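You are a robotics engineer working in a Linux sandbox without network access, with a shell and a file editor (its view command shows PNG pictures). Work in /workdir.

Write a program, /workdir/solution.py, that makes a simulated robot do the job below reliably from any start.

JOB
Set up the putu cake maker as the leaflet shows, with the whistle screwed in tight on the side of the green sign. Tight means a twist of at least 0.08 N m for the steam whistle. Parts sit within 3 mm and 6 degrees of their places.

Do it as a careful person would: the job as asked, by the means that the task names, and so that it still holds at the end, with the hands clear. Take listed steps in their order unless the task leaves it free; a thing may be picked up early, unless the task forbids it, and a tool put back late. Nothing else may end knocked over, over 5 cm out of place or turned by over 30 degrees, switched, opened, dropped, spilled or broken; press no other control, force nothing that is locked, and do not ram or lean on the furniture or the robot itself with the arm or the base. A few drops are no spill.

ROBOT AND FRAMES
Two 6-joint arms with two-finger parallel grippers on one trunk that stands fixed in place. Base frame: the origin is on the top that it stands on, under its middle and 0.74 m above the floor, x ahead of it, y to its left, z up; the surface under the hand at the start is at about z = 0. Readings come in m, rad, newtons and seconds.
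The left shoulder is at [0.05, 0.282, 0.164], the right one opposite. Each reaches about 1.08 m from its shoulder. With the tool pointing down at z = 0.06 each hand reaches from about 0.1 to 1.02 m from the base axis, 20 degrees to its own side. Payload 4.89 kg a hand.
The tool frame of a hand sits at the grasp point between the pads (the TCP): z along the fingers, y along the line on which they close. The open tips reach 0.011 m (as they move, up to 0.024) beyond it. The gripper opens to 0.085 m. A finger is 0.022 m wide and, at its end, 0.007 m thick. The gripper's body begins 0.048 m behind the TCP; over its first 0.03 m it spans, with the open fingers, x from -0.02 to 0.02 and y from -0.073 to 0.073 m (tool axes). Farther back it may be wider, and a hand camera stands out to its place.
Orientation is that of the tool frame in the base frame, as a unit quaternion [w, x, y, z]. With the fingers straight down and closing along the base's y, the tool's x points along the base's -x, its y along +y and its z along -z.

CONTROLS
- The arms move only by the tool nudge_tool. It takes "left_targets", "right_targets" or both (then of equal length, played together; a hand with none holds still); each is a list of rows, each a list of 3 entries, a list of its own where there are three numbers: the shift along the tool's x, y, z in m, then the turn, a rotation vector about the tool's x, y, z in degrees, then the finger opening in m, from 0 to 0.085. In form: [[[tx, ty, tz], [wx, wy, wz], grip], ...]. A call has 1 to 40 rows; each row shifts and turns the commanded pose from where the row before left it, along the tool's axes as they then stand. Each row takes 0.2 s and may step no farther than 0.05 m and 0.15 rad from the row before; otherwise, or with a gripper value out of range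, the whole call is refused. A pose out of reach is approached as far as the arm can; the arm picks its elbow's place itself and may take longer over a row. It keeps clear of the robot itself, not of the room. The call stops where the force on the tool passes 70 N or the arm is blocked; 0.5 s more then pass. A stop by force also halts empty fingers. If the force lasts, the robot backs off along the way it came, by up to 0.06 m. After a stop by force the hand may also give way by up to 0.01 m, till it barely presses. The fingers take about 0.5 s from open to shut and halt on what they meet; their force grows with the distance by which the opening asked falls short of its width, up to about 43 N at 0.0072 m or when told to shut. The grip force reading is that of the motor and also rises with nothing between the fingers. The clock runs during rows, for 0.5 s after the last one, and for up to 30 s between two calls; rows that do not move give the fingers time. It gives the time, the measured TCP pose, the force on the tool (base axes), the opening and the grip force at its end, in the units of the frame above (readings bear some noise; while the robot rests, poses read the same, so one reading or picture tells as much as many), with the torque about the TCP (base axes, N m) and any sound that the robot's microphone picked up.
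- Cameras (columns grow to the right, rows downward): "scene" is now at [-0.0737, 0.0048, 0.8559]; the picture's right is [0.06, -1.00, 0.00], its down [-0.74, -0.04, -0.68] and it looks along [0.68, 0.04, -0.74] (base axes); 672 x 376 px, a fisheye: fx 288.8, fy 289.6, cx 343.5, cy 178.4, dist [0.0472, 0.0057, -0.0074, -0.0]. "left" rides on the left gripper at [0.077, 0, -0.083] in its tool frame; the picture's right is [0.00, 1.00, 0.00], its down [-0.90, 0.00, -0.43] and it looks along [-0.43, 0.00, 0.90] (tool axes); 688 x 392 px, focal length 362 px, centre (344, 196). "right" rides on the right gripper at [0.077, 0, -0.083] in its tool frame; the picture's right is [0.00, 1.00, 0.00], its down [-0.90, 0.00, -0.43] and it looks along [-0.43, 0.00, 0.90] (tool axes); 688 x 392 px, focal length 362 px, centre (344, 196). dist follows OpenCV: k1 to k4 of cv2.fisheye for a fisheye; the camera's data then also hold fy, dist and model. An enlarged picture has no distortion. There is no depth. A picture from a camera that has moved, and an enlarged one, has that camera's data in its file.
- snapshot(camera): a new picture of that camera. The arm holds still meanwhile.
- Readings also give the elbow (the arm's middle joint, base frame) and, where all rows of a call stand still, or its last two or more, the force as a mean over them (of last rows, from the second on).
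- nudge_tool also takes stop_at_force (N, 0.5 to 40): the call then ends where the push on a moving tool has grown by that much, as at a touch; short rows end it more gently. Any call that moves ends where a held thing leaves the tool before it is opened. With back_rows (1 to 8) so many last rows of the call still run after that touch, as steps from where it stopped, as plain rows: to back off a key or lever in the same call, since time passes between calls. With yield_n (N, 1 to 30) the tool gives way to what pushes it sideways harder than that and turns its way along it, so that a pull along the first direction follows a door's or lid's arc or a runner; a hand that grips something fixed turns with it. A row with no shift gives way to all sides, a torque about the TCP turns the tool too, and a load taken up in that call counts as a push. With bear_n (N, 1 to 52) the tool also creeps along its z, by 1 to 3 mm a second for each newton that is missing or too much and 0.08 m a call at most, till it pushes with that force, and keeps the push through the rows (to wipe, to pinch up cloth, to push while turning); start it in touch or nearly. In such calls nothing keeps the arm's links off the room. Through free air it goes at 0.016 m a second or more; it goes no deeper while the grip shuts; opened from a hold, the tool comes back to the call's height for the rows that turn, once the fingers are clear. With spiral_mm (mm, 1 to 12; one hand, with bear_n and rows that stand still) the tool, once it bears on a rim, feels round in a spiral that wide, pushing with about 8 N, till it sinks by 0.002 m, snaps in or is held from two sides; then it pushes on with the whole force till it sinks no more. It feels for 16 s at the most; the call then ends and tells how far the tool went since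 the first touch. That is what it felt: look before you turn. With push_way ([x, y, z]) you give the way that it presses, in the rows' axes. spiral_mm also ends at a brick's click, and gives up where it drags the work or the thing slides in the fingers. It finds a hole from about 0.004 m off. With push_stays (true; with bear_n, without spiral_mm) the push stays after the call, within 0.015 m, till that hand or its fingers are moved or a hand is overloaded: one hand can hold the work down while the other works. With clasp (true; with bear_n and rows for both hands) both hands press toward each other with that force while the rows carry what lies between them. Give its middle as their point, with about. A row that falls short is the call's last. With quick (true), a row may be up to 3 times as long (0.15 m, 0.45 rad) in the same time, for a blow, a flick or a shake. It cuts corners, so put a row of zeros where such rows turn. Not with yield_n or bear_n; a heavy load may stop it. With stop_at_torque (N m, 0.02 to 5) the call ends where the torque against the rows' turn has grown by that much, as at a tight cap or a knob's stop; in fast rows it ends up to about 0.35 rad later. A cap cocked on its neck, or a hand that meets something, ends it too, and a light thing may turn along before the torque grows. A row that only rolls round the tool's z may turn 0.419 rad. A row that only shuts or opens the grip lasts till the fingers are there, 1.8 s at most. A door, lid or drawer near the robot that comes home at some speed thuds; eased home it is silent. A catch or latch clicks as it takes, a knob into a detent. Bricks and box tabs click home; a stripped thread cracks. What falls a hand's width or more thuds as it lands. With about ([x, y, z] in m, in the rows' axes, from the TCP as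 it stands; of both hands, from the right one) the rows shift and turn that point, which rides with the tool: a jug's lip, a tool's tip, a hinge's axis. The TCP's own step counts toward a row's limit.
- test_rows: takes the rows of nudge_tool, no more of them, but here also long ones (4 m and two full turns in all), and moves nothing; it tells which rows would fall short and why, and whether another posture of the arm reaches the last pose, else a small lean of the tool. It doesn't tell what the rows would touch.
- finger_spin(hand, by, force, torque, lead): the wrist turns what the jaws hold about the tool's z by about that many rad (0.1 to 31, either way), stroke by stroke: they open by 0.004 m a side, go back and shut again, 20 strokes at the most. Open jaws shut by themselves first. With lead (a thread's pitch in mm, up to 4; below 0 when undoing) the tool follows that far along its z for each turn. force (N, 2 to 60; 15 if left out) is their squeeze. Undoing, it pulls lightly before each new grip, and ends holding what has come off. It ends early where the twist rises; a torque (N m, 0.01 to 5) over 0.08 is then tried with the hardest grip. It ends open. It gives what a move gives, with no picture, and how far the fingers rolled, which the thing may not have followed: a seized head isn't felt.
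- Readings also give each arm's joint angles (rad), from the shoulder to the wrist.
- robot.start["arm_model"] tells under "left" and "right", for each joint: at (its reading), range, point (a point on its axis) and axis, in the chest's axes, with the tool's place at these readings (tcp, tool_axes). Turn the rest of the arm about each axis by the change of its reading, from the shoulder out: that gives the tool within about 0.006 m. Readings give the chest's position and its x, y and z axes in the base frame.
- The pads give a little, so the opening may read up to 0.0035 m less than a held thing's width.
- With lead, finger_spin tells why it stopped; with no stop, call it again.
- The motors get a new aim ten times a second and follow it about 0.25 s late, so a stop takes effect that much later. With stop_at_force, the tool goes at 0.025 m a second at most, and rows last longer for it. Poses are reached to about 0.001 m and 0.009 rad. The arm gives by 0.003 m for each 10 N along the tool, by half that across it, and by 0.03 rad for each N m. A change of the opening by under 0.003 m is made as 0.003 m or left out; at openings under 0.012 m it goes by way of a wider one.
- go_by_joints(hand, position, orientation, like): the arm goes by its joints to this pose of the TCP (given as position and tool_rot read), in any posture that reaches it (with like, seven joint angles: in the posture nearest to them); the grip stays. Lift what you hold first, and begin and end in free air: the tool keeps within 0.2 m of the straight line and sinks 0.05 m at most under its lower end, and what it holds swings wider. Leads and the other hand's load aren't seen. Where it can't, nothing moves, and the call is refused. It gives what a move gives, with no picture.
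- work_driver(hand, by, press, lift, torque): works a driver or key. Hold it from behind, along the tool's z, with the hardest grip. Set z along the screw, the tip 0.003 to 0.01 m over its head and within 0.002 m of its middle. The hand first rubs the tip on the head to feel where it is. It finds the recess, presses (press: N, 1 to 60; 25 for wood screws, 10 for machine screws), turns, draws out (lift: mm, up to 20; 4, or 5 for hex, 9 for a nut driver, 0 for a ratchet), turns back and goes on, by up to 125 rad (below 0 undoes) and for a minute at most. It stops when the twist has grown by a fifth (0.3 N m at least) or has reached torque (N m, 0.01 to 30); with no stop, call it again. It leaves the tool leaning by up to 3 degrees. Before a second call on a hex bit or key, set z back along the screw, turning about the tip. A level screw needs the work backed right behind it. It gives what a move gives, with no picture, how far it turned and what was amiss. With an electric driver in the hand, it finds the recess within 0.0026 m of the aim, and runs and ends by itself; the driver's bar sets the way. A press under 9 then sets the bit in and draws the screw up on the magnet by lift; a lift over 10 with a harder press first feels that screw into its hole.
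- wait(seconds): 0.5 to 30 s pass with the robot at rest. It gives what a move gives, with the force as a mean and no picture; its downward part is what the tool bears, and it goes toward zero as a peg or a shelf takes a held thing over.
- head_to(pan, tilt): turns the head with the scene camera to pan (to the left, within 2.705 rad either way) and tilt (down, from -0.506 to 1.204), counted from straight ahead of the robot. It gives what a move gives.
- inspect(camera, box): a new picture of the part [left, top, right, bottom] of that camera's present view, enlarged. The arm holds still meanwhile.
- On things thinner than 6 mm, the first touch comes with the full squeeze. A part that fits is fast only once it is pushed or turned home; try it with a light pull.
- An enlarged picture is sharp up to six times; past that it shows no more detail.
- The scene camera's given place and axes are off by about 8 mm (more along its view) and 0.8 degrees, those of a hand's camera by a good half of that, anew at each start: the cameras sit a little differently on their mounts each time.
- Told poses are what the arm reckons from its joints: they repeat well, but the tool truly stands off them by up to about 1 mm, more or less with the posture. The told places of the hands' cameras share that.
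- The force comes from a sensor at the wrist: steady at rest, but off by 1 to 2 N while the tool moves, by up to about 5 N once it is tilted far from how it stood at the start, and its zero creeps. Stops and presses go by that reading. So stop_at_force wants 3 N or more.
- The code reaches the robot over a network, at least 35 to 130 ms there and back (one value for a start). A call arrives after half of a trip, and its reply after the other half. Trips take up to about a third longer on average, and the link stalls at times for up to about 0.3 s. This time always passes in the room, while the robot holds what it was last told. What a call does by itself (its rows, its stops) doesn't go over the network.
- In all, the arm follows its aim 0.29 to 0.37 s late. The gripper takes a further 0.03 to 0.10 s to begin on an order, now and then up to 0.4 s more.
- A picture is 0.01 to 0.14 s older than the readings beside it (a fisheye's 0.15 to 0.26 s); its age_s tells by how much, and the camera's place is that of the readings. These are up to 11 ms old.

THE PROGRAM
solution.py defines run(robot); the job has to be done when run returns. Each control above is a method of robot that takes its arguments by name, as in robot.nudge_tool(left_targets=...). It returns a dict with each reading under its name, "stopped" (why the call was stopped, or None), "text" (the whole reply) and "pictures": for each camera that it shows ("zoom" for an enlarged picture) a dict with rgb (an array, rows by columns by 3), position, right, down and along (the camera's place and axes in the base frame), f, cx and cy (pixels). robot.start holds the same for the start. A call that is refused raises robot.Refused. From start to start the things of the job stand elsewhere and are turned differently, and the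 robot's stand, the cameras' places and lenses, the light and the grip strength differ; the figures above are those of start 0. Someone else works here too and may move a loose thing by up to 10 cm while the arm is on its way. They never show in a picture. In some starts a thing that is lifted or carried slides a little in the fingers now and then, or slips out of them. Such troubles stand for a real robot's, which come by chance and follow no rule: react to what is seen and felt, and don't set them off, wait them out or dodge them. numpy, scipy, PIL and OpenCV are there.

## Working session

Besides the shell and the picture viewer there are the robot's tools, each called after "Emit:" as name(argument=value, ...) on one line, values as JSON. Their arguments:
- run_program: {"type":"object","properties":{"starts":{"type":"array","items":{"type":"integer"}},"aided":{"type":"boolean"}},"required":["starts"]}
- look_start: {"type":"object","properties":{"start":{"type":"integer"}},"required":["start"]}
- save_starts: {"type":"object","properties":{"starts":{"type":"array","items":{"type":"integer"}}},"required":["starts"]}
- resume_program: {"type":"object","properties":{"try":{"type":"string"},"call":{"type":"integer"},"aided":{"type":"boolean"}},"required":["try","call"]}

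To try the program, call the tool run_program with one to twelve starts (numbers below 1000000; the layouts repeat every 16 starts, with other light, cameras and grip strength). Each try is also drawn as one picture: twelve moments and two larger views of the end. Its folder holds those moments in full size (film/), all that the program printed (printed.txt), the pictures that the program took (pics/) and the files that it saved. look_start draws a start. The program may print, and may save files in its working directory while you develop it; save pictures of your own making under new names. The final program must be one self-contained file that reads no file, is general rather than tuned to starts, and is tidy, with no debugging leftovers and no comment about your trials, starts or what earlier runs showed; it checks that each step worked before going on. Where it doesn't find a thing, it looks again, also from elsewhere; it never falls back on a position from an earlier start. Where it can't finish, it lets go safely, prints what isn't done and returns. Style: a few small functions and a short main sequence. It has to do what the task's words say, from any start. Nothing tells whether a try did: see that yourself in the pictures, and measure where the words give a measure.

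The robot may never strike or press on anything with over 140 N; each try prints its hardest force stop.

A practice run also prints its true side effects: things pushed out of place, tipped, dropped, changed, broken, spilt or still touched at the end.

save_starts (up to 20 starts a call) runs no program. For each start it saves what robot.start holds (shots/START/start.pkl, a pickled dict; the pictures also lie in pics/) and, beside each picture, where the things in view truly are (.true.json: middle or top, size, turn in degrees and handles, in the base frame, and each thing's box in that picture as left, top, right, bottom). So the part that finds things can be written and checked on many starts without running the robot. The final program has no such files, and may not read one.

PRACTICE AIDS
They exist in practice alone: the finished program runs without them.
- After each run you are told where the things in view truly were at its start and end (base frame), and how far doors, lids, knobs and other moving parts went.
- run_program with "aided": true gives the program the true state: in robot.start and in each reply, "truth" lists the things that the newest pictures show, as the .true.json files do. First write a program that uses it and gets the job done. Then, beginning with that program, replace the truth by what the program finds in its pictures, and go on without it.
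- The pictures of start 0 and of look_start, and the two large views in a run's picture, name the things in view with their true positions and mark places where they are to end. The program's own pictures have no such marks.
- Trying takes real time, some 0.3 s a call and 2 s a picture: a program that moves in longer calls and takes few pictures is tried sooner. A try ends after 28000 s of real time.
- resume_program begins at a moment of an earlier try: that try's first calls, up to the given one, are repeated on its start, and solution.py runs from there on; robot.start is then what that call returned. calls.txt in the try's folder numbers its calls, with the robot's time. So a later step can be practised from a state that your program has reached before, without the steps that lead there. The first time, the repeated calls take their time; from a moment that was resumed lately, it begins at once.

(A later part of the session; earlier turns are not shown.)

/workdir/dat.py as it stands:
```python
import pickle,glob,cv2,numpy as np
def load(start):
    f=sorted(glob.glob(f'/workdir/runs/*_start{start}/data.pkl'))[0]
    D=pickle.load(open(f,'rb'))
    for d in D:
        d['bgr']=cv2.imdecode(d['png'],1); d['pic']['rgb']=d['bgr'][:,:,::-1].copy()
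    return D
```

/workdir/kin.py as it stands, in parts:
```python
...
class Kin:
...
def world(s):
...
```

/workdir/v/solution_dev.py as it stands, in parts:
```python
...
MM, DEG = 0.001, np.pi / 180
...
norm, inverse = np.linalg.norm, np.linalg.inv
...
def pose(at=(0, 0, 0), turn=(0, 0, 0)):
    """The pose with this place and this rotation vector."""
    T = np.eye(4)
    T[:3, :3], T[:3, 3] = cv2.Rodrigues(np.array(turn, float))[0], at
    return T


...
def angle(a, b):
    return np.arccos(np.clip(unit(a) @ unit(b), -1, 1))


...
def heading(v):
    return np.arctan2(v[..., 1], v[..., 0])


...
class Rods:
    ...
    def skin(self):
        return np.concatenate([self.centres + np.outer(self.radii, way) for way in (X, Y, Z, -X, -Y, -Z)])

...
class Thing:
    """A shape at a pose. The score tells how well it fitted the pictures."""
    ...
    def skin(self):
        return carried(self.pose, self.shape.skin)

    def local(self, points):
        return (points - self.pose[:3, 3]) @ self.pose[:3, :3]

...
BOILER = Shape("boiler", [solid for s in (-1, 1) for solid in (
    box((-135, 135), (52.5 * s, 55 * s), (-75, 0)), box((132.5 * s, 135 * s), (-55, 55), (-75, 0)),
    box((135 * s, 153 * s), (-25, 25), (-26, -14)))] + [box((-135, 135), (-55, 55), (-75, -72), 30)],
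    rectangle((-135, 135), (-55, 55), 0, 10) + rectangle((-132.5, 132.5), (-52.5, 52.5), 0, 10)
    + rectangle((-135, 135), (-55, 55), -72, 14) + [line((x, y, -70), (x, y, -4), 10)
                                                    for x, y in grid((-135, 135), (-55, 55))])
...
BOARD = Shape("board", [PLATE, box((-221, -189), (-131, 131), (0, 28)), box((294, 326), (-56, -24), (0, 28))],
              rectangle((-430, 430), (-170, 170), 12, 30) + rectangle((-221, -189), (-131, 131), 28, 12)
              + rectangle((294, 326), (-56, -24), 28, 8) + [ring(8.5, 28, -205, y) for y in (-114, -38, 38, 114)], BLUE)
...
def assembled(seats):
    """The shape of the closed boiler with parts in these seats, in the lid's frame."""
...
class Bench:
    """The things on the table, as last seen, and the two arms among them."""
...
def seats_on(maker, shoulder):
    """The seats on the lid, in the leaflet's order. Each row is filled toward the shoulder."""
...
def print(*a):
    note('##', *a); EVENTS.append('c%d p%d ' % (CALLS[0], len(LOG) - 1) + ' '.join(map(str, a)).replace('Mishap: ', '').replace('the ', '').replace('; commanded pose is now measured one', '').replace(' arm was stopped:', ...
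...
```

```bash
cd /workdir && cat src/h_steps* src/i_job* src/y_run* src/z_debug*
```

```text
# ---------------------------------------------------------------- taking and placing

def close_in(arm, goal):
    """Moves the open fingers forward to the goal, unless they touch something."""
    arm.move(goal @ pose(-0.045 * Z))
    if arm.feel(goal, 0.005, 5):
        arm.move(goal @ BACK)
        raise Trouble("the fingers met something")


def reach_for(bench, part, choose):
    """Brings open fingers around the part, looking at it anew on the way. Returns the arm and its grasp."""
    for _ in range(4):
        arm, grasp = choose()
        arm.opening, expected = grasp.width + ROOM, part.pose
        bench.travel(arm, part.pose @ grasp.pose @ BACK)
        if not recheck(bench, bench.picture(arm, part.middle, 2 * part.shape.radius + 0.05), part):
            raise Trouble(f"the {part.shape.name} is no longer where it was")
        goal = part.pose @ grasp.pose
        near = np.all(np.less(apart(part.pose, expected), (12 * MM, 8 * DEG)))
        if near and Planner(bench, part).risk(arm, goal, arm.opening) < np.inf:
            close_in(arm, goal)
            return arm, grasp
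    raise Trouble(f"the {part.shape.name} doesn't look the same twice")


def take(bench, part, seat):
    """Picks up the part so that it can go to the seat. Returns the arm."""
    def choose():
        if plan := Planner(bench, part).grasp(part, seat):
            return plan
        raise Trouble(f"there is no way to grip the {part.shape.name}")

    arm, grasp = reach_for(bench, part, choose)
    arm.set_fingers(0)
    if abs(arm.width - grasp.width) > 4 * MM:
        let_go(arm, grasp.width + ROOM)
        raise Trouble(f"the fingers missed the {part.shape.name}")
    bench.things.remove(part)
    arm.load, arm.grip = Thing(part.shape, inverse(arm.tool) @ part.pose), arm.width
    arm.move(shifted(arm.tool, 0.05 * Z), 0.015)
    return arm


def let_go(arm, opening):
    arm.set_fingers(opening)
    arm.load = None
    arm.move(arm.tool @ BACK, 0.02)


def check_load(arm, view):
    """Fits the load's pose in the fingers anew, as it may have slid."""
    view.covers = [cover for cover in view.covers if cover.shape is not arm.load.shape]
    held, steps = arm.held, np.arange(-16, 17, 1.5) * MM
    guesses = [Thing(held.shape, turned(held.pose, a * DEG * arm.tool[:3, 1], arm.tool[:3, 3])) for a in (0, -9, 9)]
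    fit = track(view, guesses, grid(steps, [0], steps) @ arm.tool[:3, :3].T, 1.5 * MM, 3 * MM, 0.05)
    if fit.score < 0.8 * FOUND:
        raise Trouble(f"the {held.shape.name} doesn't show in the fingers")
    arm.load.pose = inverse(arm.tool) @ fit.pose


def put(bench, arm, seat):
    """Lowers the load into the seat and lets go once it rests there. Returns the part, unless there is no way."""
    def above(height):
        return shifted(seat.poses[k] @ inverse(arm.load.pose), height * seat.on.axis)

    def lacking():
        return (arm.tool - above(0))[:3, 3] @ seat.on.axis

    for _ in range(3):
        k, _ = Planner(bench).way(arm, Grasp(inverse(arm.load.pose), arm.grip), seat)
        if k is None:
            break
        bench.travel(arm, above(seat.depth + 0.035))
        view = bench.picture(arm, carried(seat.poses[k], 0.03 * Z), 2 * seat.shape.radius + 0.09)
        if seat.on.shape not in (BOARD, BOILER) and not recheck(bench, view, seat.on):
            raise Trouble("the maker is no longer where it was")
        check_load(arm, view)
        if Planner(bench).risk(arm, above(seat.short), arm.grip) < np.inf:
            arm.move(above(seat.depth + 5 * MM), 0.015)
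            arm.move(above(seat.depth + 4 * MM))
            touched = arm.feel(above(-5 * MM), 0.001, 4)
            if seat.short < lacking() < seat.depth + 3 * MM:
                arm.wiggle(-seat.on.axis)
            if not touched or lacking() > seat.short:
                arm.move(above(seat.depth + 0.02), 0.015)
                raise Trouble(f"the {seat.shape.name} doesn't go in")
            bench.things.append(arm.held)
            let_go(arm, arm.grip + 8 * MM)
            return bench.things[-1]
    return None


def sits(bench, arm, part, seat):
    """Looks whether the part sits in its seat."""
    view = bench.picture(arm, part.middle, 2 * part.shape.radius + 0.08)
    if seat.shape is not LID:
        recheck(bench, view, seat.on, 6 * MM)
    seated = seat.poses[apart(seat.poses, part.pose)[1].argmin()]
    return recheck(bench, view, part, 8 * MM, [seated]) and seat.holds(part)


def screw_in(bench, whistle, seat):
    """Grips the whistle in line with its hole and turns it till it is tight."""
    height = seat.on.local(whistle.pose[:3, 3])[2] - seat.place[2] + 33 * MM + tip(19 * MM)
    planner, grasp = Planner(bench, whistle), Grasp(pose(height * Z) @ DOWN, 19 * MM)
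    arm = min(bench.arms, key=lambda arm: planner.way(arm, grasp, seat)[1] - apart(arm.tool, arm.home)[0])
    k, arm.opening = planner.way(arm, grasp, seat)[0], grasp.width + ROOM
    if k is None:
        raise Trouble("there is no way to turn the whistle")
    bench.travel(arm, seat.poses[k] @ grasp.pose @ BACK)
    if not recheck(bench, bench.picture(arm, seat.poses[k][:3, 3], 0.16), seat.on):
        raise Trouble("the maker is no longer where it was")
    close_in(arm, seat.poses[k] @ grasp.pose)
    tight = any(arm.spin() for _ in range(6))
    let_go(arm, grasp.width + ROOM)
    whistle.pose = seat.poses[k]
    if not (sits(bench, arm, whistle, seat) and tight and (whistle.pose - seat.poses[k])[:3, 3] @ seat.on.axis < 2.5 * MM):
        raise Trouble("the whistle isn't screwed home")


# ---------------------------------------------------------------- the job

def seats_on(maker, shoulder):
    """The seats on the lid, in the leaflet's order. Each row is filled toward the shoulder."""
    holes = sorted(np.outer(HOLES, X) * MM, key=lambda hole: -norm(carried(maker.pose, hole) - shoulder))
    either_end = np.concatenate([spins(24), spins(24) @ pose(60 * MM * Z, np.pi * X)])
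    rows = (NOZZLE, -14, 14, 6, spins(24)), (STRAINER, 14, 11, 7.5, spins(24)), (MOULD, 16, 20, 5, either_end)
    return [Seat(WHISTLE, np.array([0, WHISTLE_HOLE, -9]) * MM, 9 * MM, 6 * MM, maker, spins(24))] + [
        Seat(shape, hole + z * MM * Z, depth * MM, short * MM, maker, turns)
        for shape, z, depth, short, turns in rows for hole in holes]


def candidates(bench, seat):
    """The loose parts for this seat, with those on the maker first. Looks for more if there are none."""
    for side, spot in product((Z, Z - 0.6 * X), [seat.poses[0][:3, 3], *SPOTS]):
        if parts := bench.all(seat.shape):
            return sorted(parts, key=lambda part: (part.score < FOUND, bench.maker.distance(part.middle) > 0.04,
                                                   part.axis[2] < 0.9, norm(seat.offset(part))))
        with suppress(Trouble):
            scan(bench, spot, side)
    raise Defeat(f"a {seat.shape.name} is nowhere in sight")


def fetch(bench, seat):
    """Picks up a part for the seat, or else to put it where it is easier to take. Returns the arm."""
    parts = candidates(bench, seat)
    for part in parts:
        for target in chain([seat], resting_places(bench, part)):
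            if Planner(bench, part).grasp(part, target):
                return take(bench, part, target)
    raise Trouble(f"there is no way to grip a {seat.shape.name}")


def set_down(bench, arm):
    """Puts the load on a free place of the board."""
    if not any(put(bench, arm, rest) for rest in resting_places(bench, arm.held)):
        raise Trouble(f"there is no place for the {arm.load.shape.name}")


def bring(bench, seat):
    """Brings a part to the seat, by way of the board if need be, and sees that it sits there. Returns the part."""
    there = [] if bench.holder() else [part for part in candidates(bench, seat) if norm(seat.offset(part)) < 0.025]
    if there and sits(bench, bench.face(there[0].middle, 0.25), there[0], seat):
        return there[0]
    if seat.shape is LID and not there:
        measure(bench, seat.on)
    for _ in range(5):
        arm = bench.holder() or fetch(bench, seat)
        if part := put(bench, arm, seat):
            if sits(bench, arm, part, seat):
                return part
            raise Trouble(f"the {seat.shape.name} doesn't sit")
        set_down(bench, arm)
    raise Trouble(f"no arm gets the {seat.shape.name} to its place")


def fill(bench, seat):
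    """Fits a part in the seat. From then on it counts as a piece of the maker."""
    part = bring(bench, seat)
    if seat.shape is WHISTLE:
        screw_in(bench, part, seat)
    if seat.shape is LID:
        bench.maker.pose = part.pose
    bench.things.remove(part)
    bench.set_filled(bench.filled + [seat] * (seat.shape is not LID))


def make_room(bench, seats):
    """The maker will bar the way of a shoulder that is close to it. Brings over the parts that lie beyond."""
    if bench.holder():
        set_down(bench, bench.holder())
    for arm in bench.arms:
        limit, last = (arm.free_swing(Thing(assembled(some), bench.maker.pose)) for some in (seats[:-1], seats))
        arm.stow(last - 8 * DEG)
        for part in bench.all(NOZZLE, STRAINER, MOULD):
            if arm.swing(shifted(DOWN, part.middle)) > limit - 5 * DEG:
                set_down(bench, take(bench, part, next(resting_places(bench, part))))


def review(bench):
    """Looks at the topmost part in each nozzle's hole, and reopens the seats that it has left."""
    for seat in bench.filled[::-1]:
        below = [other for other in bench.filled if other is not seat]
        if seat.shape is not WHISTLE and not any(angle(other.place - seat.place, Z) < DEG for other in below):
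            part = Thing(seat.shape, seat.poses[0])
            arm = bench.face(bench.maker.pose[:3, 3], 0.35)
            bench.set_filled(below)
            if sits(bench, arm, part, seat):
                bench.set_filled(below + [seat])


def recover(bench):
    """Frees the arm that was at work and looks where things are now."""
    arm = max(bench.arms, key=lambda arm: apart(arm.tool, arm.home)[0])
    spot = carried(arm.tool, 0.05 * Z) * [1, 1, 0]
    arm.move(shifted(arm.tool, 0.04 * Z), 0.015)
    if arm.load and arm.width < arm.grip - 5 * MM:
        bench.things += [Thing(LID, pose(spot + 0.024 * Z))] * (arm.load.shape is LID)
        arm.load = None
    arm.set_fingers(0 if arm.load else OPEN)
    if bench.maker:
        look_again(bench, spot)


def persist(bench, step, *arguments):
    """Takes a step, and after each mishap looks round and takes it again."""
    bench.dead_ends = []
    for bench.mishaps in range(8):
        try:
            return step(bench, *arguments)
        except (Trouble, bench.arms[0].robot.Refused) as trouble:
            print(f"Mishap: {(reason := trouble)}.")
            with suppress(Trouble):
                recover(bench)
    raise Defeat(reason)


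def get_ready(bench):
    """Raises the arms and calibrates their cameras, against another background if need be."""
    for arm in bench.arms:
        arm.move(shifted(arm.tool, (arm.home[2, 3] - 0.08 - arm.tool[2, 3]) * Z))
    for arm in bench.arms:
        bench.travel(arm, arm.home)
        arm.move(arm.home @ pose(turn=0.3 * np.sin(2 * bench.mishaps) * Z))
        arm.calibrate()


def set_up(bench):
    persist(bench, turn_to_sign)
    persist(bench, fill, Seat(LID, 3 * MM * Z, 10 * MM, 4.5 * MM, bench.maker, spins(1)))
    seats = seats_on(bench.maker, bench.arms[1].base)
    persist(bench, make_room, seats)
    for _ in range(3):
        for seat in seats:
            if seat not in bench.filled:
                persist(bench, fill, seat)
        persist(bench, review)
        if len(bench.filled) == len(seats):
            return
    raise Defeat("the parts don't stay in their places")


def run(robot):
    bench = Bench(robot)
    try:
        persist(bench, get_ready)
        persist(bench, survey)
        set_up(bench)
        print("The putu cake maker is set up.")
    except Defeat as reason:
        print(f"Not done: {reason}. On the lid so far: {[seat.shape.name for seat in bench.filled]}.")
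    for arm in bench.arms:
        with suppress(Trouble):
            if arm.load:
                set_down(bench, arm)
        with suppress(Trouble):
            bench.park(arm)


# ================================================================ development only
import pickle, time, builtins, traceback
T0 = time.time(); LOG = []; CALLS = [0]; TRUTH = [None]; SPY = [None]; TXT = []; EVENTS = []
def note(*a):
    TXT.append('c%d t%.0f p%d ' % (CALLS[0], SPY[0].t if SPY[0] else 0, len(LOG) - 1) + ' '.join(str(x) for x in a))
def print(*a):
    note('##', *a); EVENTS.append('c%d p%d ' % (CALLS[0], len(LOG) - 1) + ' '.join(map(str, a)).replace('Mishap: ', '').replace('the ', '').replace('; commanded pose is now measured one', '').replace(' arm was stopped:', '').replace('stopped in ', ''))
def show(t):
    return "%s %s tilt %.0f yaw %.1f score %.2f" % (t.shape.name, (t.middle * 1e3).round(1), angle(t.axis, Z) / DEG, heading(t.pose[:3, 0]) / DEG, t.score)
def vs_truth(t):
    c = [u for u in TRUTH[0] or [] if t.shape.name.replace('maker', 'lid') in u['name'] and 'leaflet' not in u['name']]
    if not c: return ''
    m = carried(t.pose, LID.middle) if t.shape.name == 'maker' else t.middle
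    u = min(c, key=lambda u: norm(m - u['centre']))
    return 'err %s (true tilt %d)' % (((m - u['centre']) * 1e3).round(1), u['tilt'])
def pack(t):
    return (t.shape.name, t.pose, t.score) + (([(s.shape.name, s.place) for s in BENCH[0].filled],) if t.shape.name == 'maker' else ())
BENCH = [None]
_picture = Bench.picture
def picture(self, arm, about=None, size=None):
    BENCH[0] = self
    v = _picture(self, arm, about, size)
    o = self.other(arm)
    LOG.append(dict(png=cv2.imencode('.png', v.rgb[:, :, ::-1])[1], camera=v.camera, f=v.f, centre=v.centre, side=arm.side, tool=arm.tool, width=arm.width,
                    load=pack(arm.load) if arm.load else None, other=(o.tool, o.width), about=about, size=size, things=[pack(t) for t in self.things], fits=[], call=CALLS[0], truth=TRUTH[0]))
    return v
Bench.picture = picture
def wrap(name, after=None, before=None):
    f = globals()[name]
    def g(*a, **k):
        s = before(*a, **k) if before else None
        try:
            r = f(*a, **k)
        except Trouble as e:
            note(name, 'raised', e); raise
        if after: after(r, s, *a, **k)
        return r
    globals()[name] = g
def fitted(t):
    if LOG: LOG[-1]['fits'].append(pack(t))
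wrap('identify', lambda r, s, view, place, *a: (fitted(r), note('identify', (place * 1e3).round(), '->', show(r), vs_truth(r))))
wrap('find_again', before=lambda bench, view, thing: note('find again', thing.shape.name))
wrap('measure', lambda r, s, bench, t: (fitted(t), note('measure', show(t), vs_truth(t))))
def wrapm(name):
    f = getattr(Arm, name)
    def g(arm, *a, **k):
        T = arm.tool; r = f(arm, *a, **k)
        if arm.load: note('  ', name, 'went', ((arm.tool - T)[:3, 3] * 1e3).round(1), 'short of goal', ((arm.tool - a[0])[:3, 3] * 1e3).round(1) if name == 'feel' else SPY[0].text, arm.force)
        return r
    setattr(Arm, name, g)
wrapm('feel'); wrapm('wiggle')
wrap('find_large', lambda r, s, *a: (fitted(r), note('large', show(r), vs_truth(r))))
wrap('recheck', lambda r, s, bench, view, thing, *a: (fitted(thing), note('recheck', r, show(thing), 'moved', ((thing.pose - s)[:3, 3] * 1e3).round(1), '%.1f deg' % (apart(thing.pose, s)[1] / DEG), vs_truth(thing))), lambda bench, view, thing, *a: thing.pose)
def after_load(r, s, arm, view):
    t = arm.burden(arm.tool, 0, arm.load)[1]; t.score = rated([view], t).score; fitted(t)
    note('load', show(t), 'slid', ((carried(arm.load.pose, t.shape.middle) - carried(s, t.shape.middle)) * 1e3).round(1), '%.1f deg' % (angle(arm.load.axis, s[:3, 2]) / DEG), vs_truth(t))
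wrap('check_load', after_load, lambda arm, view: arm.load.pose.copy())
wrap('reach_for', lambda r, s, bench, part, choose: note('reached', r[0].side, 'lean %.0f' % (angle(r[0].tool[:3, 2], -Z) / DEG), 'grasp', (r[1].pose[:3, 3] * 1e3).round(1), 'slant %.0f' % (angle(r[1].pose[:3, 2], -Z) / DEG), 'w', r[1].width))
wrap('take', lambda r, s, *a: note('took', r.load.shape.name, 'grip %.1f -> %.1f' % (r.grip * 1e3, r.width * 1e3)))
wrap('put', lambda r, s, bench, arm, seat: note('put', seat.shape.name, 'REST' if not seat.depth else '', (seat.place * 1e3).round(), None if r is None else ((r.pose - seat.poses[0])[:3, 3] * 1e3).round(1)))
wrap('sits', lambda r, s, bench, arm, part, seat: note('sits', r, ((part.middle - carried(seat.poses[0], part.shape.middle)) * 1e3).round(1), '%.1f deg' % (angle(part.axis, seat.on.axis) / DEG)))
wrap('scan', lambda r, s, bench, spot, *a: note('scanned', (spot * 1e3).round(), ''.join(sorted(t.shape.name[0] for t in bench.all(*PARTS)))))
wrap('survey', lambda r, s, bench: [note('   ', show(t)) for t in bench.things])
wrap('review', before=lambda bench: note('======== review'))
wrap('fill', before=lambda bench, seat: note('======== fill', seat.shape.name))
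DROPS, MAXDROPS, SEED, MAXEVENTS, MAXTIME = {}, 0, 0, 9, 4000
class Spy:
    def __init__(s, robot): s.r = robot; s.start = robot.start; s.Refused = robot.Refused; s.t = 0; SPY[0] = s; s.drops = 0; s.rng = np.random.default_rng(int(robot.start['pictures']['scene']['rgb'].sum()) + SEED)
    def __getattr__(s, name):
        def call(**k):
            if len(EVENTS) > MAXEVENTS + s.drops or time.time() - T0 > MAXTIME: raise RuntimeError('dev limit')
            dropped = False
            key = 'left_targets' if 'left_targets' in k else 'right_targets'
            if name == 'nudge_tool' and len(k) == 1 and BENCH[0] and (a := BENCH[0].holder()) and a.side in key and len(k[key]) > 8 and s.drops < MAXDROPS and s.rng.random() < DROPS.get(a.load.shape.name, 0):
                n = int(s.rng.integers(1, min(len(k[key]), 12))); s.drops += 1; dropped = True
                k = {key: k[key][:n] + [[k[key][n][0], k[key][n][1], a.grip + 0.012]] + [[[0, 0, 0], [0, 0, 0], a.grip + 0.012]] * 2 + [[[0, 0, 0], [0, 0, 0], 0]] * 2}
            r = getattr(s.r, name)(**k)
            if dropped: r = dict(r, stopped='TESTDROP ' + a.load.shape.name)
            CALLS[0] += 1; s.t = r.get('t', s.t); TRUTH[0] = r.get('truth')
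            if name == 'test_rows' and 'every row is in reach' not in r['text']: note('  test_rows:', r['text'][:300])
            side = k.get('hand') or ('left' if 'left_targets' in k else 'right')
            s.text = ' '.join(l for l in r['text'].split('\n') if not l.startswith(('left_', 'right_', 'chest', 'head', 't:')))[:260]
            if r.get('stopped') and 'as much as was asked' not in r['stopped']: note('  ', name, 'stopped:', r['stopped'], r[side + '_ft_force'], r[side + '_ft_torque'])
            if name == 'finger_spin': note('  spin', s.text, r[side + '_position'], r[side + '_grip_width'])
            for key in r:
                if 'sound' in key and r[key]: print(key, r[key])
            return r
        return call
_run = run
def run(robot):
    t0 = time.time(); c0 = time.process_time(); spy = Spy(robot)
    try:
        _run(spy)
    except Exception:
        builtins.print(traceback.format_exc()[-500:] if 'dev limit' not in traceback.format_exc()[-30:] else 'DEV LIMIT')
    finally:
        builtins.print('; '.join(EVENTS)[:900])
        builtins.print('real %.0f s, cpu %.0f s, sim %.0f s, calls %d, pictures %d' % (time.time() - t0, time.process_time() - c0, spy.t, CALLS[0], len(LOG)))
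        pickle.dump(LOG, open('log.pkl', 'wb')); open('log.txt', 'w').write('\n'.join(TXT) + '\n')
```

```bash
cd /workdir && cat kin.py dev.py sl.py ed.py
```

```text
# kinematics-only dry run of the planner on true layouts:  kin.py layout...
import sys
from t2 import *
import dev
G=dev.__dict__
class Kin:
    Refused=RuntimeError
    def __init__(s,start):
        s.start=pickle.load(open(f'/workdir/shots/{start}/start.pkl','rb')); s.r=dict(s.start); s.t=0; s.bench=None; s.calls=0
    def test_rows(s,**k): return {'text':'every row is in reach'}
    def finger_spin(s,**k): return dict(s.r,stopped='torque asked for')
    def nudge_tool(s,**k):
        s.calls+=1
        for side in ('left','right'):
            rows=k.get(side+'_targets')
            if not rows: continue
            w,*xyz=s.r[side+'_tool_rot']; T=pose(s.r[side+'_position'],Rotation.from_quat([*xyz,w]).as_rotvec())
            for a,b,g in rows:
                assert norm(a)<=0.05 and norm(b)*DEG<=0.15,(a,b)
                T=T@pose(a,np.array(b)*DEG); s.t+=0.2
            x,y,z,w=Rotation.from_matrix(T[:3,:3]).as_quat()
            s.r[side+'_position']=T[:3,3]; s.r[side+'_tool_rot']=[w,x,y,z]; s.r[side+'_grip_width']=g if g>0 else s.gw
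            s.t+=0.5
        return dict(s.r,stopped='touch' if k.get('stop_at_force')==4 else None)
def world(s):
    rng=np.random.default_rng(s); out=[]
    for t in truth(s):
        th=truthpose(t)
        if th is None: continue
        if t['tilt']>2:
            if th.shape in PARTS: th.pose=turned(th.pose,level(rng.uniform(0,7))*t['tilt']*DEG,th.middle)
            else:
                c=[turned(th.pose,sg*th.pose[:3,1]*t['tilt']*DEG,th.middle) for sg in (1,-1)]
                th.pose=min(c,key=lambda P:P[0,2]*(-1 if th.shape is LID else 1))
        out.append(th)
    if not any(t.shape is BOARD for t in out): out.append(Thing(BOARD,pose((0.35,-0.128,0),-np.pi/2*Z)))
    if not any(t.shape is LEAFLET for t in out): out.append(Thing(LEAFLET,pose((0.635,0.11,0),-np.pi/2*Z)))
    for sh,n in ((WHISTLE,1),(MOULD,4),(NOZZLE,4),(STRAINER,4)):
        for i in range(n-sum(t.shape is sh for t in out)): out.append(Thing(sh,pose((0.31,-0.44,0.019) if sh is WHISTLE else (0.3+.08*i,-0.52 if sh is MOULD else 0.33,0.012))))
    return out
def dry(s):
    r=Kin(s); b=Bench(r); WHY[0]=0
    for arm in b.arms:
        arm.move(shifted(arm.tool,(arm.home[2,3]-0.08-arm.tool[2,3])*Z))
    for arm in b.arms: b.park(arm)
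    b.things=world(s); b.maker,=b.all(BOILER)
    G['recheck']=lambda *a,**k: True; G['check_load']=lambda *a: None; G['scan']=G['turn_to_sign']=G['measure']=G['look_again']=lambda *a: None; b.picture=lambda *a: None
    def rf(bench,part,choose):
        arm,g=_rf(bench,part,choose); r.gw=g.width
        out.append('%s%s(%d/%d)'%(part.shape.name[0],arm.side[0].upper(),angle(part.axis,Z)/DEG,angle(arm.tool[:3,2],-Z)/DEG)); return arm,g
    def lg(arm,o): out.append('>%d'%(angle(arm.tool[:3,2],-Z)/DEG)); _lg(arm,o)
    def pt(bench,arm,seat):
        if not seat.depth: out.append('REST')
        return _pt(bench,arm,seat)
    G['reach_for']=rf; G['let_go']=lg; G['put']=pt; out=[]; t0=time.time(); G['print']=lambda *a: out.append('['+a[0][8:]+']') if out[-1][1:-1]!=a[0][8:] else None
    G['sits']=lambda *a: True
    try:
        set_up(b)
        for arm in b.arms: b.park(arm)
    except (Trouble,Defeat) as e: out.append('\n   FAILED: %s'%e)
    print(s,' '.join(out).replace(' >','>'),'cpu %.0f sim %.0f'%(time.time()-t0,r.t),flush=True)
    return b
def why(b,arm,goal):
    other=b.other(arm); obs=b.things+other.body(other.tool); op=max(arm.width,arm.opening)
    def worst(T):
        links,roll=arm.posture(T)
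        if links is None or abs(roll)>2.95: return 'reach/roll %.2f'%roll
        bur=arm.burden(T,op,arm.load)
        c=[((t.distance(links.centres)-links.radii).min()*5-.03,'link%d-'%(t.distance(links.centres)-links.radii).argmin()+t.shape.name) for t in obs+[MAST]+bur[1:]]+[(between(a,o),a.shape.name+'-'+o.shape.name) for a in bur for o in obs+[MAST,TABLE]]
        g,n=min(c); return '%s %.1f'%(n,g*1e3)
    gap=partial(clearance,arm,obs,op,arm.load)
    s='\n  from %s %s to %s %s'%(arm.stance(arm.tool).round(2),worst(arm.tool),arm.stance(goal).round(2),worst(goal))
    for route in list(b.routes(arm,goal))[1:10:2]:
        s+='\n    '+' | '.join(worst(min(arm.glide(*leg),key=gap)) for leg in route)
    return s
_tr=Bench.travel; WHY=[0]
def tr(b,arm,goal):
    try: _tr(b,arm,goal)
    except Trouble as e:
        if WHY[0]<1 and 'clear way' in str(e) and arm.side in str(e): WHY[0]+=1; print(why(b,arm,goal))
        raise
Bench.travel=tr
_rf,_lg,_pt=reach_for,let_go,put
if __name__=='__main__':
    for s in map(int,sys.argv[1:]): dry(s)
import glob,pickle,time
for _f in sorted(glob.glob('/workdir/src/[a-y]*.py')): exec(compile(open(_f).read(),_f,'exec'))
from dat import load
from mont import mont
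exec(open('/workdir/draw.py').read())
MOUNT0=np.eye(4); _a=unit([-0.431,0,0.902]); MOUNT0[:3,:3]=np.c_[Y,np.cross(_a,Y),_a]; MOUNT0[:3,3]=[0.077,0,-0.083]
def told(p): return pose(p['position'],turn_of(np.c_[p['right'],p['down'],p['along']]))
BA=pickle.load(open('/workdir/ba.pkl','rb')); TM=pickle.load(open('/workdir/tm.pkl','rb'))
class Fake:
    Refused=RuntimeError
    def __init__(s,start): s.start=pickle.load(open(f'/workdir/shots/{start}/start.pkl','rb'))
FAKE=Fake(0)
def dview(s,d):
    a=Arm(FAKE,d['side']); a.tool=told(d['pic'])@inverse(TM[s,d['side']]); a.width=d['w']; p=d['pic']
    covers=[Thing(Shape("fingers",a.body(a.tool)[0].shape.solids[:6]),a.tool)]+a.body(a.tool)[1:]
    return View(p['rgb'],a.tool@MOUNT0@BA[s,d['side']],p['f'],(p['cx']-.5,p['cy']-.5),covers)
def truthpose(t):
    if 'lid' in t['name']: return Thing(LID,pose(np.array(t['centre'])-[0,0,0.0045],Z*t['yaw']*DEG))
    if t['name']=='putu boiler': return Thing(BOILER,pose(np.array(t['centre'])+[0,0,0.0375],Z*t['yaw']*DEG))
    if 'board' in t['name']: return Thing(BOARD,pose(np.array(t['centre'])*[1,1,0],Z*t['yaw']*DEG))
    if 'leaflet' in t['name']: return Thing(LEAFLET,pose(np.array(t['centre'])*[1,1,0],Z*t['yaw']*DEG))
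    for s in PARTS:
        if s.name in t['name']: return Thing(s,pose(np.array(t['centre'])-s.middle))
SH={s.name:s for s in (LID,BOILER,BOARD,LEAFLET)+PARTS}
def unpack(p): return Thing(assembled([Seat(SH[n],pl,0,0,None,None) for n,pl in p[3]]) if p[0]=='maker' else SH[p[0]],p[1],p[2])
def logview(e):
    a=Arm(FAKE,e['side']); a.tool=e['tool']; a.width=e['width']; a.load=unpack(e['load']) if e['load'] else None
    o=Arm(FAKE,'left' if e['side']=='right' else 'right'); o.tool,o.width=e['other']
    whole,*rest=a.body(a.tool)
    covers=[Thing(Shape("fingers",whole.shape.solids[:6]),a.tool)]+rest+o.body(o.tool)
    return View(cv2.imdecode(e['png'],1)[:,:,::-1].copy(),e['camera'],e['f'],e['centre'],covers)
def getlog(run): return pickle.load(open(glob.glob(f'/workdir/runs/{run}*/log.pkl')[0],'rb'))
# sl.py RUN cols scale idx... : show logged pictures with their fits (and known things with -t)
import sys
from dev import *
args=[a for a in sys.argv[1:] if a[0]!='-' or a[1].isdigit()]
L=getlog(args[0]); idx=[]
for a in args[3:]: idx+= list(range(*map(int,a.split(':')))) if ':' in a else [int(a)]
ims=[]
for i in idx:
    e=L[i]; v=logview(e); v.covers=v.covers[:1]
    im=draw(v,[] if '-n' in sys.argv else [unpack(p) for p in e['fits']+(e['things'] if '-t' in sys.argv else [])],1); cv2.putText(im,'%d %s c%d'%(i,e['side'],e['call']),(5,22),0,.8,(0,255,255),2); ims.append(im)
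mont('v/a.png',ims,int(args[1]),float(args[2]))
def sub(f,*pairs):
    p='/workdir/src/'+f+'.py' if '/' not in f else f; s=open(p).read()
    for a,b in zip(pairs[::2],pairs[1::2]):
        assert s.count(a)==1,(f,s.count(a),a[:70])
        s=s.replace(a,b)
    open(p,'w').write(s)
```

```bash
cd /workdir && export OMP_NUM_THREADS=1 && cat t2.py | head -30 && cat > t21.py <<'E'
from kin import *
for s in range(16):
    r=Kin(s); b=Bench(r); w=world(s); bo=[t for t in w if t.shape is BOILER][0]; bd=[t for t in w if t.shape is BOARD][0]
    seats=seats_on(bo,b.arms[1].base); m=Thing(assembled(seats),bo.pose@pose(3*MM*Z))
    top=m.skin[m.skin[:,2]>0.06]
    print(s,'boiler',bo.pose[:3,3].round(3),'yaw %.0f tilt %.1f'%(heading(bo.pose[:3,0])/DEG,angle(bo.axis,Z)/DEG),'on board',bd.local(bo.pose[:3,3]).round(3)[:2],'board',bd.pose[:2,3].round(3),'%.0f'%(heading(bd.pose[:3,0])/DEG),
      'dist',[round(norm((top-a.base)[:,:2],axis=1).min(),3) for a in b.arms],'mast %.3f'%norm(top[:,:2],axis=1).min(), [a.base.round(3) for a in b.arms][1])
E
python3 t21.py
```

```text
from dev import *
import json
def truth(s):
    out={}
    for f in glob.glob(f'shots/{s}/pics/*.true.json'):
        j=json.load(open(f)); j=j if isinstance(j,list) else j.get('things',j)
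        for t in j: out[t['name'],tuple(np.round(t['centre'],3))]=t
    return list(out.values())
if __name__=='__main__':
    print(truth(0)[0]); print(truth(13)[5])
    ims=[]
    for s in range(16):
        im=np.full((330,520,3),255,np.uint8); P=lambda p:(int(230-p[1]*370),int(310-p[0]*370))
        for t in truth(s):
            th=truthpose(t)
            if th is None: print(s,t['name'],t['centre']); continue
            h=cv2.convexHull(np.array([P(p) for p in th.skin]))
            col={'nozzle':(120,120,120),'strainer':(0,160,255),'mould':(0,200,200),'whistle':(0,0,255),'lid':(255,0,255),'boiler':(0,150,0),'board':(255,100,0),'leaflet':(0,0,0)}[th.shape.name]
            cv2.polylines(im,[h],True,col,1)
            if th.shape is BOILER: cv2.circle(im,P(carried(th.pose,[0,-.055,0])),4,col,-1)
            if th.shape is BOARD: 
                for b in BOARD.solids[1:]: cv2.polylines(im,[cv2.convexHull(np.array([P(p) for p in carried(th.pose,b.skin)]))],True,col,1)
        for y in (-.42,.42): cv2.circle(im,P((0.06,y)),int(.07*370),(0,0,0),1); cv2.circle(im,P((0.06,y)),int(.218*370),(200,200,200),1)
        cv2.putText(im,str(s),(5,20),0,.7,(0,0,0),2); ims.append(im)
    mont('v/layouts.png',ims,4)
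0 boiler [ 0.212 -0.15   0.088] yaw -81 tilt 0.0 on board [ 0.022 -0.138] board [ 0.35  -0.128] -90 dist [np.float64(0.435), np.float64(0.172)] mast 0.136 [ 0.06  -0.42   0.164]
1 boiler [ 0.275 -0.23   0.088] yaw -90 tilt 0.0 on board [-0.   -0.06] board [ 0.335 -0.23 ] -90 dist [np.float64(0.532), np.float64(0.167)] mast 0.237 [ 0.06  -0.42   0.164]
2 boiler [ 0.249 -0.168  0.088] yaw 108 tilt 0.0 on board [ 0.04  -0.101] board [ 0.35  -0.128] -90 dist [np.float64(0.465), np.float64(0.205)] mast 0.162 [ 0.06  -0.42   0.164]
3 boiler [ 0.274 -0.146  0.088] yaw -92 tilt 0.0 on board [ 0.018 -0.076] board [ 0.35  -0.128] -90 dist [np.float64(0.456), np.float64(0.206)] mast 0.222 [ 0.06  -0.42   0.164]
4 boiler [ 0.162 -0.199  0.086] yaw 5 tilt 5.0 on board [ 0.044 -0.181] board [ 0.342 -0.152] -89 dist [np.float64(0.569), np.float64(0.154)] mast 0.156 [ 0.06  -0.42   0.164]
5 boiler [ 0.241 -0.15   0.088] yaw -104 tilt 0.0 on board [ 0.022 -0.109] board [ 0.35  -0.128] -90 dist [np.float64(0.452), np.float64(0.175)] mast 0.213 [ 0.06  -0.42   0.164]
6 boiler [ 0.276 -0.178  0.088] yaw -90 tilt 0.0 on board [-0.   -0.06] board [ 0.336 -0.178] -90 dist [np.float64(0.484), np.float64(0.19)] mast 0.223 [ 0.06  -0.42   0.164]
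7 boiler [ 0.228 -0.073  0.088] yaw -73 tilt 0.0 on board [-0.055 -0.122] board [ 0.35  -0.128] -90 dist [np.float64(0.367), np.float64(0.252)] mast 0.140 [ 0.06  -0.42   0.164]
8 boiler [ 0.215 -0.054  0.088] yaw -120 tilt 0.0 on board [ 0.009 -0.127] board [ 0.342 -0.045] -90 dist [np.float64(0.37), np.float64(0.243)] mast 0.156 [ 0.06  -0.42   0.164]
9 boiler [ 0.198 -0.049  0.088] yaw -119 tilt 0.0 on board [ 0.019 -0.137] board [ 0.335 -0.03 ] -90 dist [np.float64(0.357), np.float64(0.241)] mast 0.140 [ 0.06  -0.42   0.164]
10 boiler [ 0.224 -0.198  0.088] yaw -84 tilt 0.0 on board [-0.021 -0.119] board [ 0.343 -0.217] -89 dist [np.float64(0.484), np.float64(0.146)] mast 0.167 [ 0.06  -0.42   0.164]
11 boiler [ 0.275 -0.13   0.088] yaw -90 tilt 0.0 on board [ 0.002 -0.075] board [ 0.35  -0.128] -90 dist [np.float64(0.44), np.float64(0.22)] mast 0.218 [ 0.06  -0.42   0.164]
12 boiler [ 0.167 -0.044  0.088] yaw 82 tilt 0.0 on board [ 0.014 -0.168] board [ 0.335 -0.03 ] -90 dist [np.float64(0.326), np.float64(0.236)] mast 0.115 [ 0.06  -0.42   0.164]
13 boiler [ 0.226 -0.059  0.088] yaw -121 tilt 0.0 on board [ 0.029 -0.109] board [ 0.335 -0.03 ] -90 dist [np.float64(0.382), np.float64(0.243)] mast 0.167 [ 0.06  -0.42   0.164]
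14 boiler [ 0.126 -0.192  0.084] yaw -5 tilt 4.0 on board [ 0.159 -0.204] board [ 0.333 -0.036] -91 dist [np.float64(0.547), np.float64(0.176)] mast 0.123 [ 0.06  -0.42   0.164]
15 boiler [ 0.198 -0.19   0.088] yaw 140 tilt 0.0 on board [ 0.062 -0.152] board [ 0.35  -0.128] -90 dist [np.float64(0.484), np.float64(0.208)] mast 0.121 [ 0.06  -0.42   0.164]
```

```bash
cd /workdir && tail -60 runs/023_start15/log.txt | cut -c1-220; grep -n -B12 -A6 "doesn't sit" runs/023_start15/log.txt | cut -c1-220 | head -60
```

```text
c340 t686 p82 ======== fill nozzle
c344 t691 p84 identify [ 273. -249.   89.] -> mould [ 279.8 -257.4  129.1] tilt 3 yaw -0.0 score 0.54 err [ 1.8  1.6 -6.9] (true tilt 0)
c345 t691 p85 identify [ 296. -392.   13.] -> mould [ 292.8 -373.8   42.8] tilt 4 yaw 0.1 score 0.08 err [  14.8 -114.8  -93.2] (true tilt 0)
c345 t691 p85 scanned [ 279. -259.   75.] m
c349 t699 p87 identify [ 298. -397.   13.] -> mould [ 304.7 -386.    31.6] tilt 91 yaw 0.3 score 0.19 err [  26.7 -127.  -104.4] (true tilt 0)
c350 t699 p88 identify [102. -79.  89.] -> mould [ 125.6 -116.9  118.7] tilt 2 yaw 0.0 score 0.06 err [  7.6   3.1 -17.3] (true tilt 0)
c351 t699 p89 identify [212. 113.  13.] -> whistle [208.9 111.   42.6] tilt 2 yaw 0.0 score 0.06 err [-15.1 270.  -68.4] (true tilt 0)
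c351 t699 p89 scanned [ 200. -150.    0.] m
c356 t713 p90 scanned [380. 220.   0.] m
c362 t720 p92 identify [ 294. -390.   13.] -> nozzle [ 297.3 -391.    32.3] tilt 7 yaw -0.2 score 0.09 err [  19.3 -132.   -63.7] (true tilt 0)
c362 t720 p92 scanned [ 380. -400.    0.] m
c366 t726 p94 recheck True mould [ 276.4 -261.5  132.8] tilt 1 yaw -0.0 score 0.57 moved [-4.1 -5.2  3.6] 2.6 deg err [-1.6 -2.5 -3.2] (true tilt 0)
c367 t726 p95 identify [458. 122.  13.] -> mould [433.3 118.2  36.6] tilt 95 yaw 2.7 score 0.27 err [268.3 278.2 -99.4] (true tilt 0)
c367 t726 p95 scanned [ 420. -100.    0.] m
c372 t737 p96 scanned [200. 200.   0.] m
c378 t744 p98 recheck True mould [ 279.1 -258.2  136. ] tilt 2 yaw -0.0 score 0.58 moved [2.8 4.1 3.2] 1.5 deg err [ 1.1  0.8 -0. ] (true tilt 0)
c379 t744 p99 identify [ 299. -388.   13.] -> strainer [ 302.3 -393.9   23.8] tilt 5 yaw -0.0 score 0.08 err [  24.3 -134.9  -91.2] (true tilt 0)
c379 t744 p99 scanned [ 220. -420.    0.] m
c382 t751 p100 scanned [ 550. -400.    0.] m
c387 t758 p101 scanned [400. 450.   0.] m
c393 t766 p103 identify [212. 116.  13.] -> whistle [232.2 114.5  21.8] tilt 78 yaw -0.7 score 0.25 err [  8.2 273.5 -89.2] (true tilt 0)
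c394 t766 p104 identify [-88.  60.  13.] -> whistle [-81.   71.   21.3] tilt 84 yaw 88.7 score 0.17 err [-305.   230.   -89.7] (true tilt 0)
c394 t766 p104 scanned [100. -50.   0.] m
c398 t778 p106 identify [ 294. -389.   13.] -> strainer [ 304.6 -408.2   43.6] tilt 65 yaw 90.1 score 0.21 err [  26.6 -149.2  -71.4] (true tilt 0)
c398 t778 p106 scanned [ 400. -620.    0.] m
c402 t785 p108 identify [ 299. -393.   13.] -> strainer [ 283.  -382.3   34.1] tilt 68 yaw -0.1 score 0.12 err [   5.  -123.3  -80.9] (true tilt 0)
c403 t785 p109 identify [ 163. -234.   13.] -> strainer [ 123.8 -220.1   23.7] tilt 5 yaw 0.0 score 0.05 err [-40.2 -60.1 -91.3] (true tilt 0)
c404 t785 p110 identify [ 114. -206.   13.] -> strainer [ 119.9 -217.3   24.5] tilt 7 yaw -0.1 score 0.05 err [-44.1 -57.3 -90.5] (true tilt 0)
c405 t785 p111 identify [  76. -112.   89.] -> whistle [  92.9 -101.2   98. ] tilt 87 yaw 47.9 score 0.13 err [-131.1   57.8  -13. ] (true tilt 0)
c405 t785 p111 scanned [ 279. -259.   75.] m
c409 t798 p113 identify [ 300. -395.   13.] -> strainer [ 297.7 -384.    23.5] tilt 2 yaw 0.0 score 0.06 err [  19.7 -125.   -91.5] (true tilt 0)
c410 t798 p114 identify [  57. -145.   89.] -> mould [  81.1 -151.1  108.8] tilt 83 yaw -42.9 score 0.26 err [-36.9 -31.1 -27.2] (true tilt 0)
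c411 t798 p115 identify [212. 117.  13.] -> whistle [230.2 119.7  13.3] tilt 84 yaw -179.6 score 0.13 err [  6.2 278.7 -97.7] (true tilt 0)
c412 t798 p116 identify [ 134. -221.   89.] -> whistle [ 105.3 -211.7  118.4] tilt 3 yaw -0.0 score 0.05 err [-118.7  -52.7    7.4] (true tilt 0)
c413 t798 p117 identify [281. 120.  13.] -> mould [230.2 120.4  31.2] tilt 93 yaw -0.9 score 0.11 err [ 112.2  240.4 -104.8] (true tilt 0)
c413 t798 p117 scanned [ 200. -150.    0.] m
c418 t820 p118 scanned [380. 220.   0.] m
c424 t828 p120 identify [ 300. -390.   13.] -> strainer [ 289.1 -391.3   32.1] tilt 40 yaw 112.8 score 0.11 err [  11.1 -132.3  -82.9] (true tilt 0)
c424 t828 p120 scanned [ 380. -400.    0.] m
c428 t834 p122 identify [462. 120.  13.] -> strainer [456.1 126.1  25.2] tilt 12 yaw -0.3 score 0.09 err [292.1 286.1 -89.8] (true tilt 0)
c429 t834 p123 identify [708. -59.  13.] -> nozzle [697.7 -59.2  31. ] tilt 39 yaw -0.1 score 0.19 err [419.7 199.8 -65. ] (true tilt 0)
c429 t834 p123 scanned [ 420. -100.    0.] m
c435 t847 p125 identify [169. 348.  13.] -> mould [174.7 375.8  33.3] tilt 86 yaw 89.8 score 0.11 err [  56.7  495.8 -102.7] (true tilt 0)
c436 t847 p126 identify [211. 136.  13.] -> strainer [217.1 124.   23.3] tilt 4 yaw -0.1 score 0.10 err [ 99.1 245.  -91.7] (true tilt 0)
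c437 t847 p127 identify [220. 367.  13.] -> mould [176.9 377.   30.8] tilt 91 yaw 89.4 score 0.12 err [  58.9  497.  -105.2] (true tilt 0)
c437 t847 p127 scanned [200. 200.   0.] m
c443 t863 p129 identify [ 299. -389.   13.] -> mould [ 271.3 -386.8   44. ] tilt 10 yaw 0.3 score 0.07 err [  -6.7 -127.8  -92. ] (true tilt 0)
c443 t863 p129 scanned [ 220. -420.    0.] m
c446 t870 p130 scanned [ 550. -400.    0.] m
c451 t876 p131 scanned [400. 450.   0.] m
c458 t896 p133 identify [-78.  65.  13.] -> nozzle [-55.1  32.2  34.3] tilt 7 yaw 0.2 score 0.14 err [-173.1  153.2  -61.7] (true tilt 0)
c459 t896 p134 identify [-87.  26.  13.] -> nozzle [-54.3  32.2  34.6] tilt 22 yaw -135.1 score 0.16 err [-172.3  153.2  -61.4] (true tilt 0)
c460 t896 p135 identify [140.  -0.  13.] -> mould [112.5 -34.9  30.9] tilt 82 yaw 91.5 score 0.22 err [  -5.5   85.1 -105.1] (true tilt 0)
c461 t896 p136 identify [139.  79.  13.] -> whistle [103.1  60.1  42.4] tilt 6 yaw -0.1 score 0.07 err [-120.9  219.1  -68.6] (true tilt 0)
c462 t896 p137 identify [207. 126.  13.] -> mould [155.9  89.6  43. ] tilt 1 yaw 0.0 score 0.10 err [ 37.9 209.6 -93. ] (true tilt 0)
c463 t896 p138 identify [286. 118.  13.] -> strainer [288.2 122.1  24.4] tilt 4 yaw -0.1 score 0.08 err [170.2 243.1 -90.6] (true tilt 0)
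c464 t896 p139 identify [ 154. -234.   13.] -> nozzle [ 159.  -253.9   32.6] tilt 5 yaw -0.1 score 0.12 err [-72.  -35.9 -63.4] (true tilt 0)
c464 t896 p139 scanned [100. -50.   0.] m
c464 t896 p139 scan raised no camera gets a view
c464 t896 p139 ## Not done: a nozzle is nowhere in sight. On the lid so far: ['whistle', 'nozzle', 'nozzle', 'nozzle', 'strainer', 'strainer', 'strainer', 'mould', 'mould', 'mould'].
140-c202 t447 p52 ======== fill strainer
141-c205 t454 p53 recheck True strainer [469.7 163.3  22.9] tilt 0 yaw -0.0 score 0.60 moved [-1.7  0.4 -0. ] 0.3 deg err [-0.3  0.3 -0.1] (true tilt 0)
142-c207 t458 p53 reached left lean 0 grasp [-0.  -0.  29.4] slant 0 w 0.027
143-c209 t461 p53 took strainer grip 26.8 -> 26.8
144-c212 t466 p54 recheck True maker [ 197.8 -189.6   75.2] tilt 1 yaw 140.0 score 0.55 moved [-0.3 -0.3 -0.3] 0.2 deg err [-0.3  0.2 -1.3] (true tilt 0)
145-c212 t466 p54 load strainer [ 278.7 -257.7  159.4] tilt 2 yaw -55.0 score 0.54 slid [-0.9 -0.4  1. ] 1.2 deg err [ 0.7  0.3 -1.6] (true tilt 1)
146-c215 t472 p54    feel went [-0.7 -0.5 -9.5] short of goal [-0.3 -0.8 10.3] [0.2 0.7 1.2]
147-c217 t476 p54 put strainer  [-106.    0.   14.] [-0.3 -0.7  5.3]
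148-c218 t476 p55 recheck True maker [ 198.1 -189.4   74.7] tilt 1 yaw 139.9 score 0.54 moved [ 0.2  0.2 -0.5] 0.5 deg err [-0.1  0.4 -1.8] (true tilt 0)
149-c218 t476 p55 identify [ 283. -258.  108.] -> strainer [ 268.5 -259.2  118.4] tilt 5 yaw 0.1 score 0.06 err [-9.5 -0.2  3.4] (true tilt 0)
150-c218 t476 p55 recheck True strainer [ 277.3 -259.3  118.6] tilt 1 yaw -55.0 score 0.42 moved [-1.3 -0.5 -0.4] 1.5 deg err [-0.7 -0.3  3.6] (true tilt 0)
151-c218 t476 p55 sits False [-1.4 -1.1  4.8] 1.8 deg
152:c218 t476 p55 fill raised the strainer doesn't sit
153:c218 t476 p55 ## Mishap: the strainer doesn't sit.
154-c229 t491 p58 recheck True strainer [ 279.  -259.4  116.5] tilt 1 yaw -55.0 score 0.61 moved [ 1.9  0.1 -2.1] 1.4 deg err [ 1.  -0.4  1.5] (true tilt 0)
155-c230 t491 p59 identify [ 296. -394.   13.] -> strainer [ 289.7 -386.8   24.6] tilt 6 yaw -0.2 score 0.07 err [  11.7 -127.8  -90.4] (true tilt 0)
156-c230 t491 p59 scanned [ 279. -259.    0.] mmmmss
157-c230 t491 p59 ======== fill strainer
158-c233 t496 p60 recheck True maker [ 199.4 -189.9   75.3] tilt 1 yaw 139.8 score 0.54 moved [ 1.3 -0.5  0.6] 0.4 deg err [ 1.1 -0.  -1.2] (true tilt 0)
159-c233 t496 p60 recheck True strainer [ 279.4 -259.3  114.6] tilt 1 yaw -55.2 score 0.63 moved [ 0.4  0.1 -1.9] 0.5 deg err [ 1.4 -0.3 -0.4] (true tilt 0)
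```

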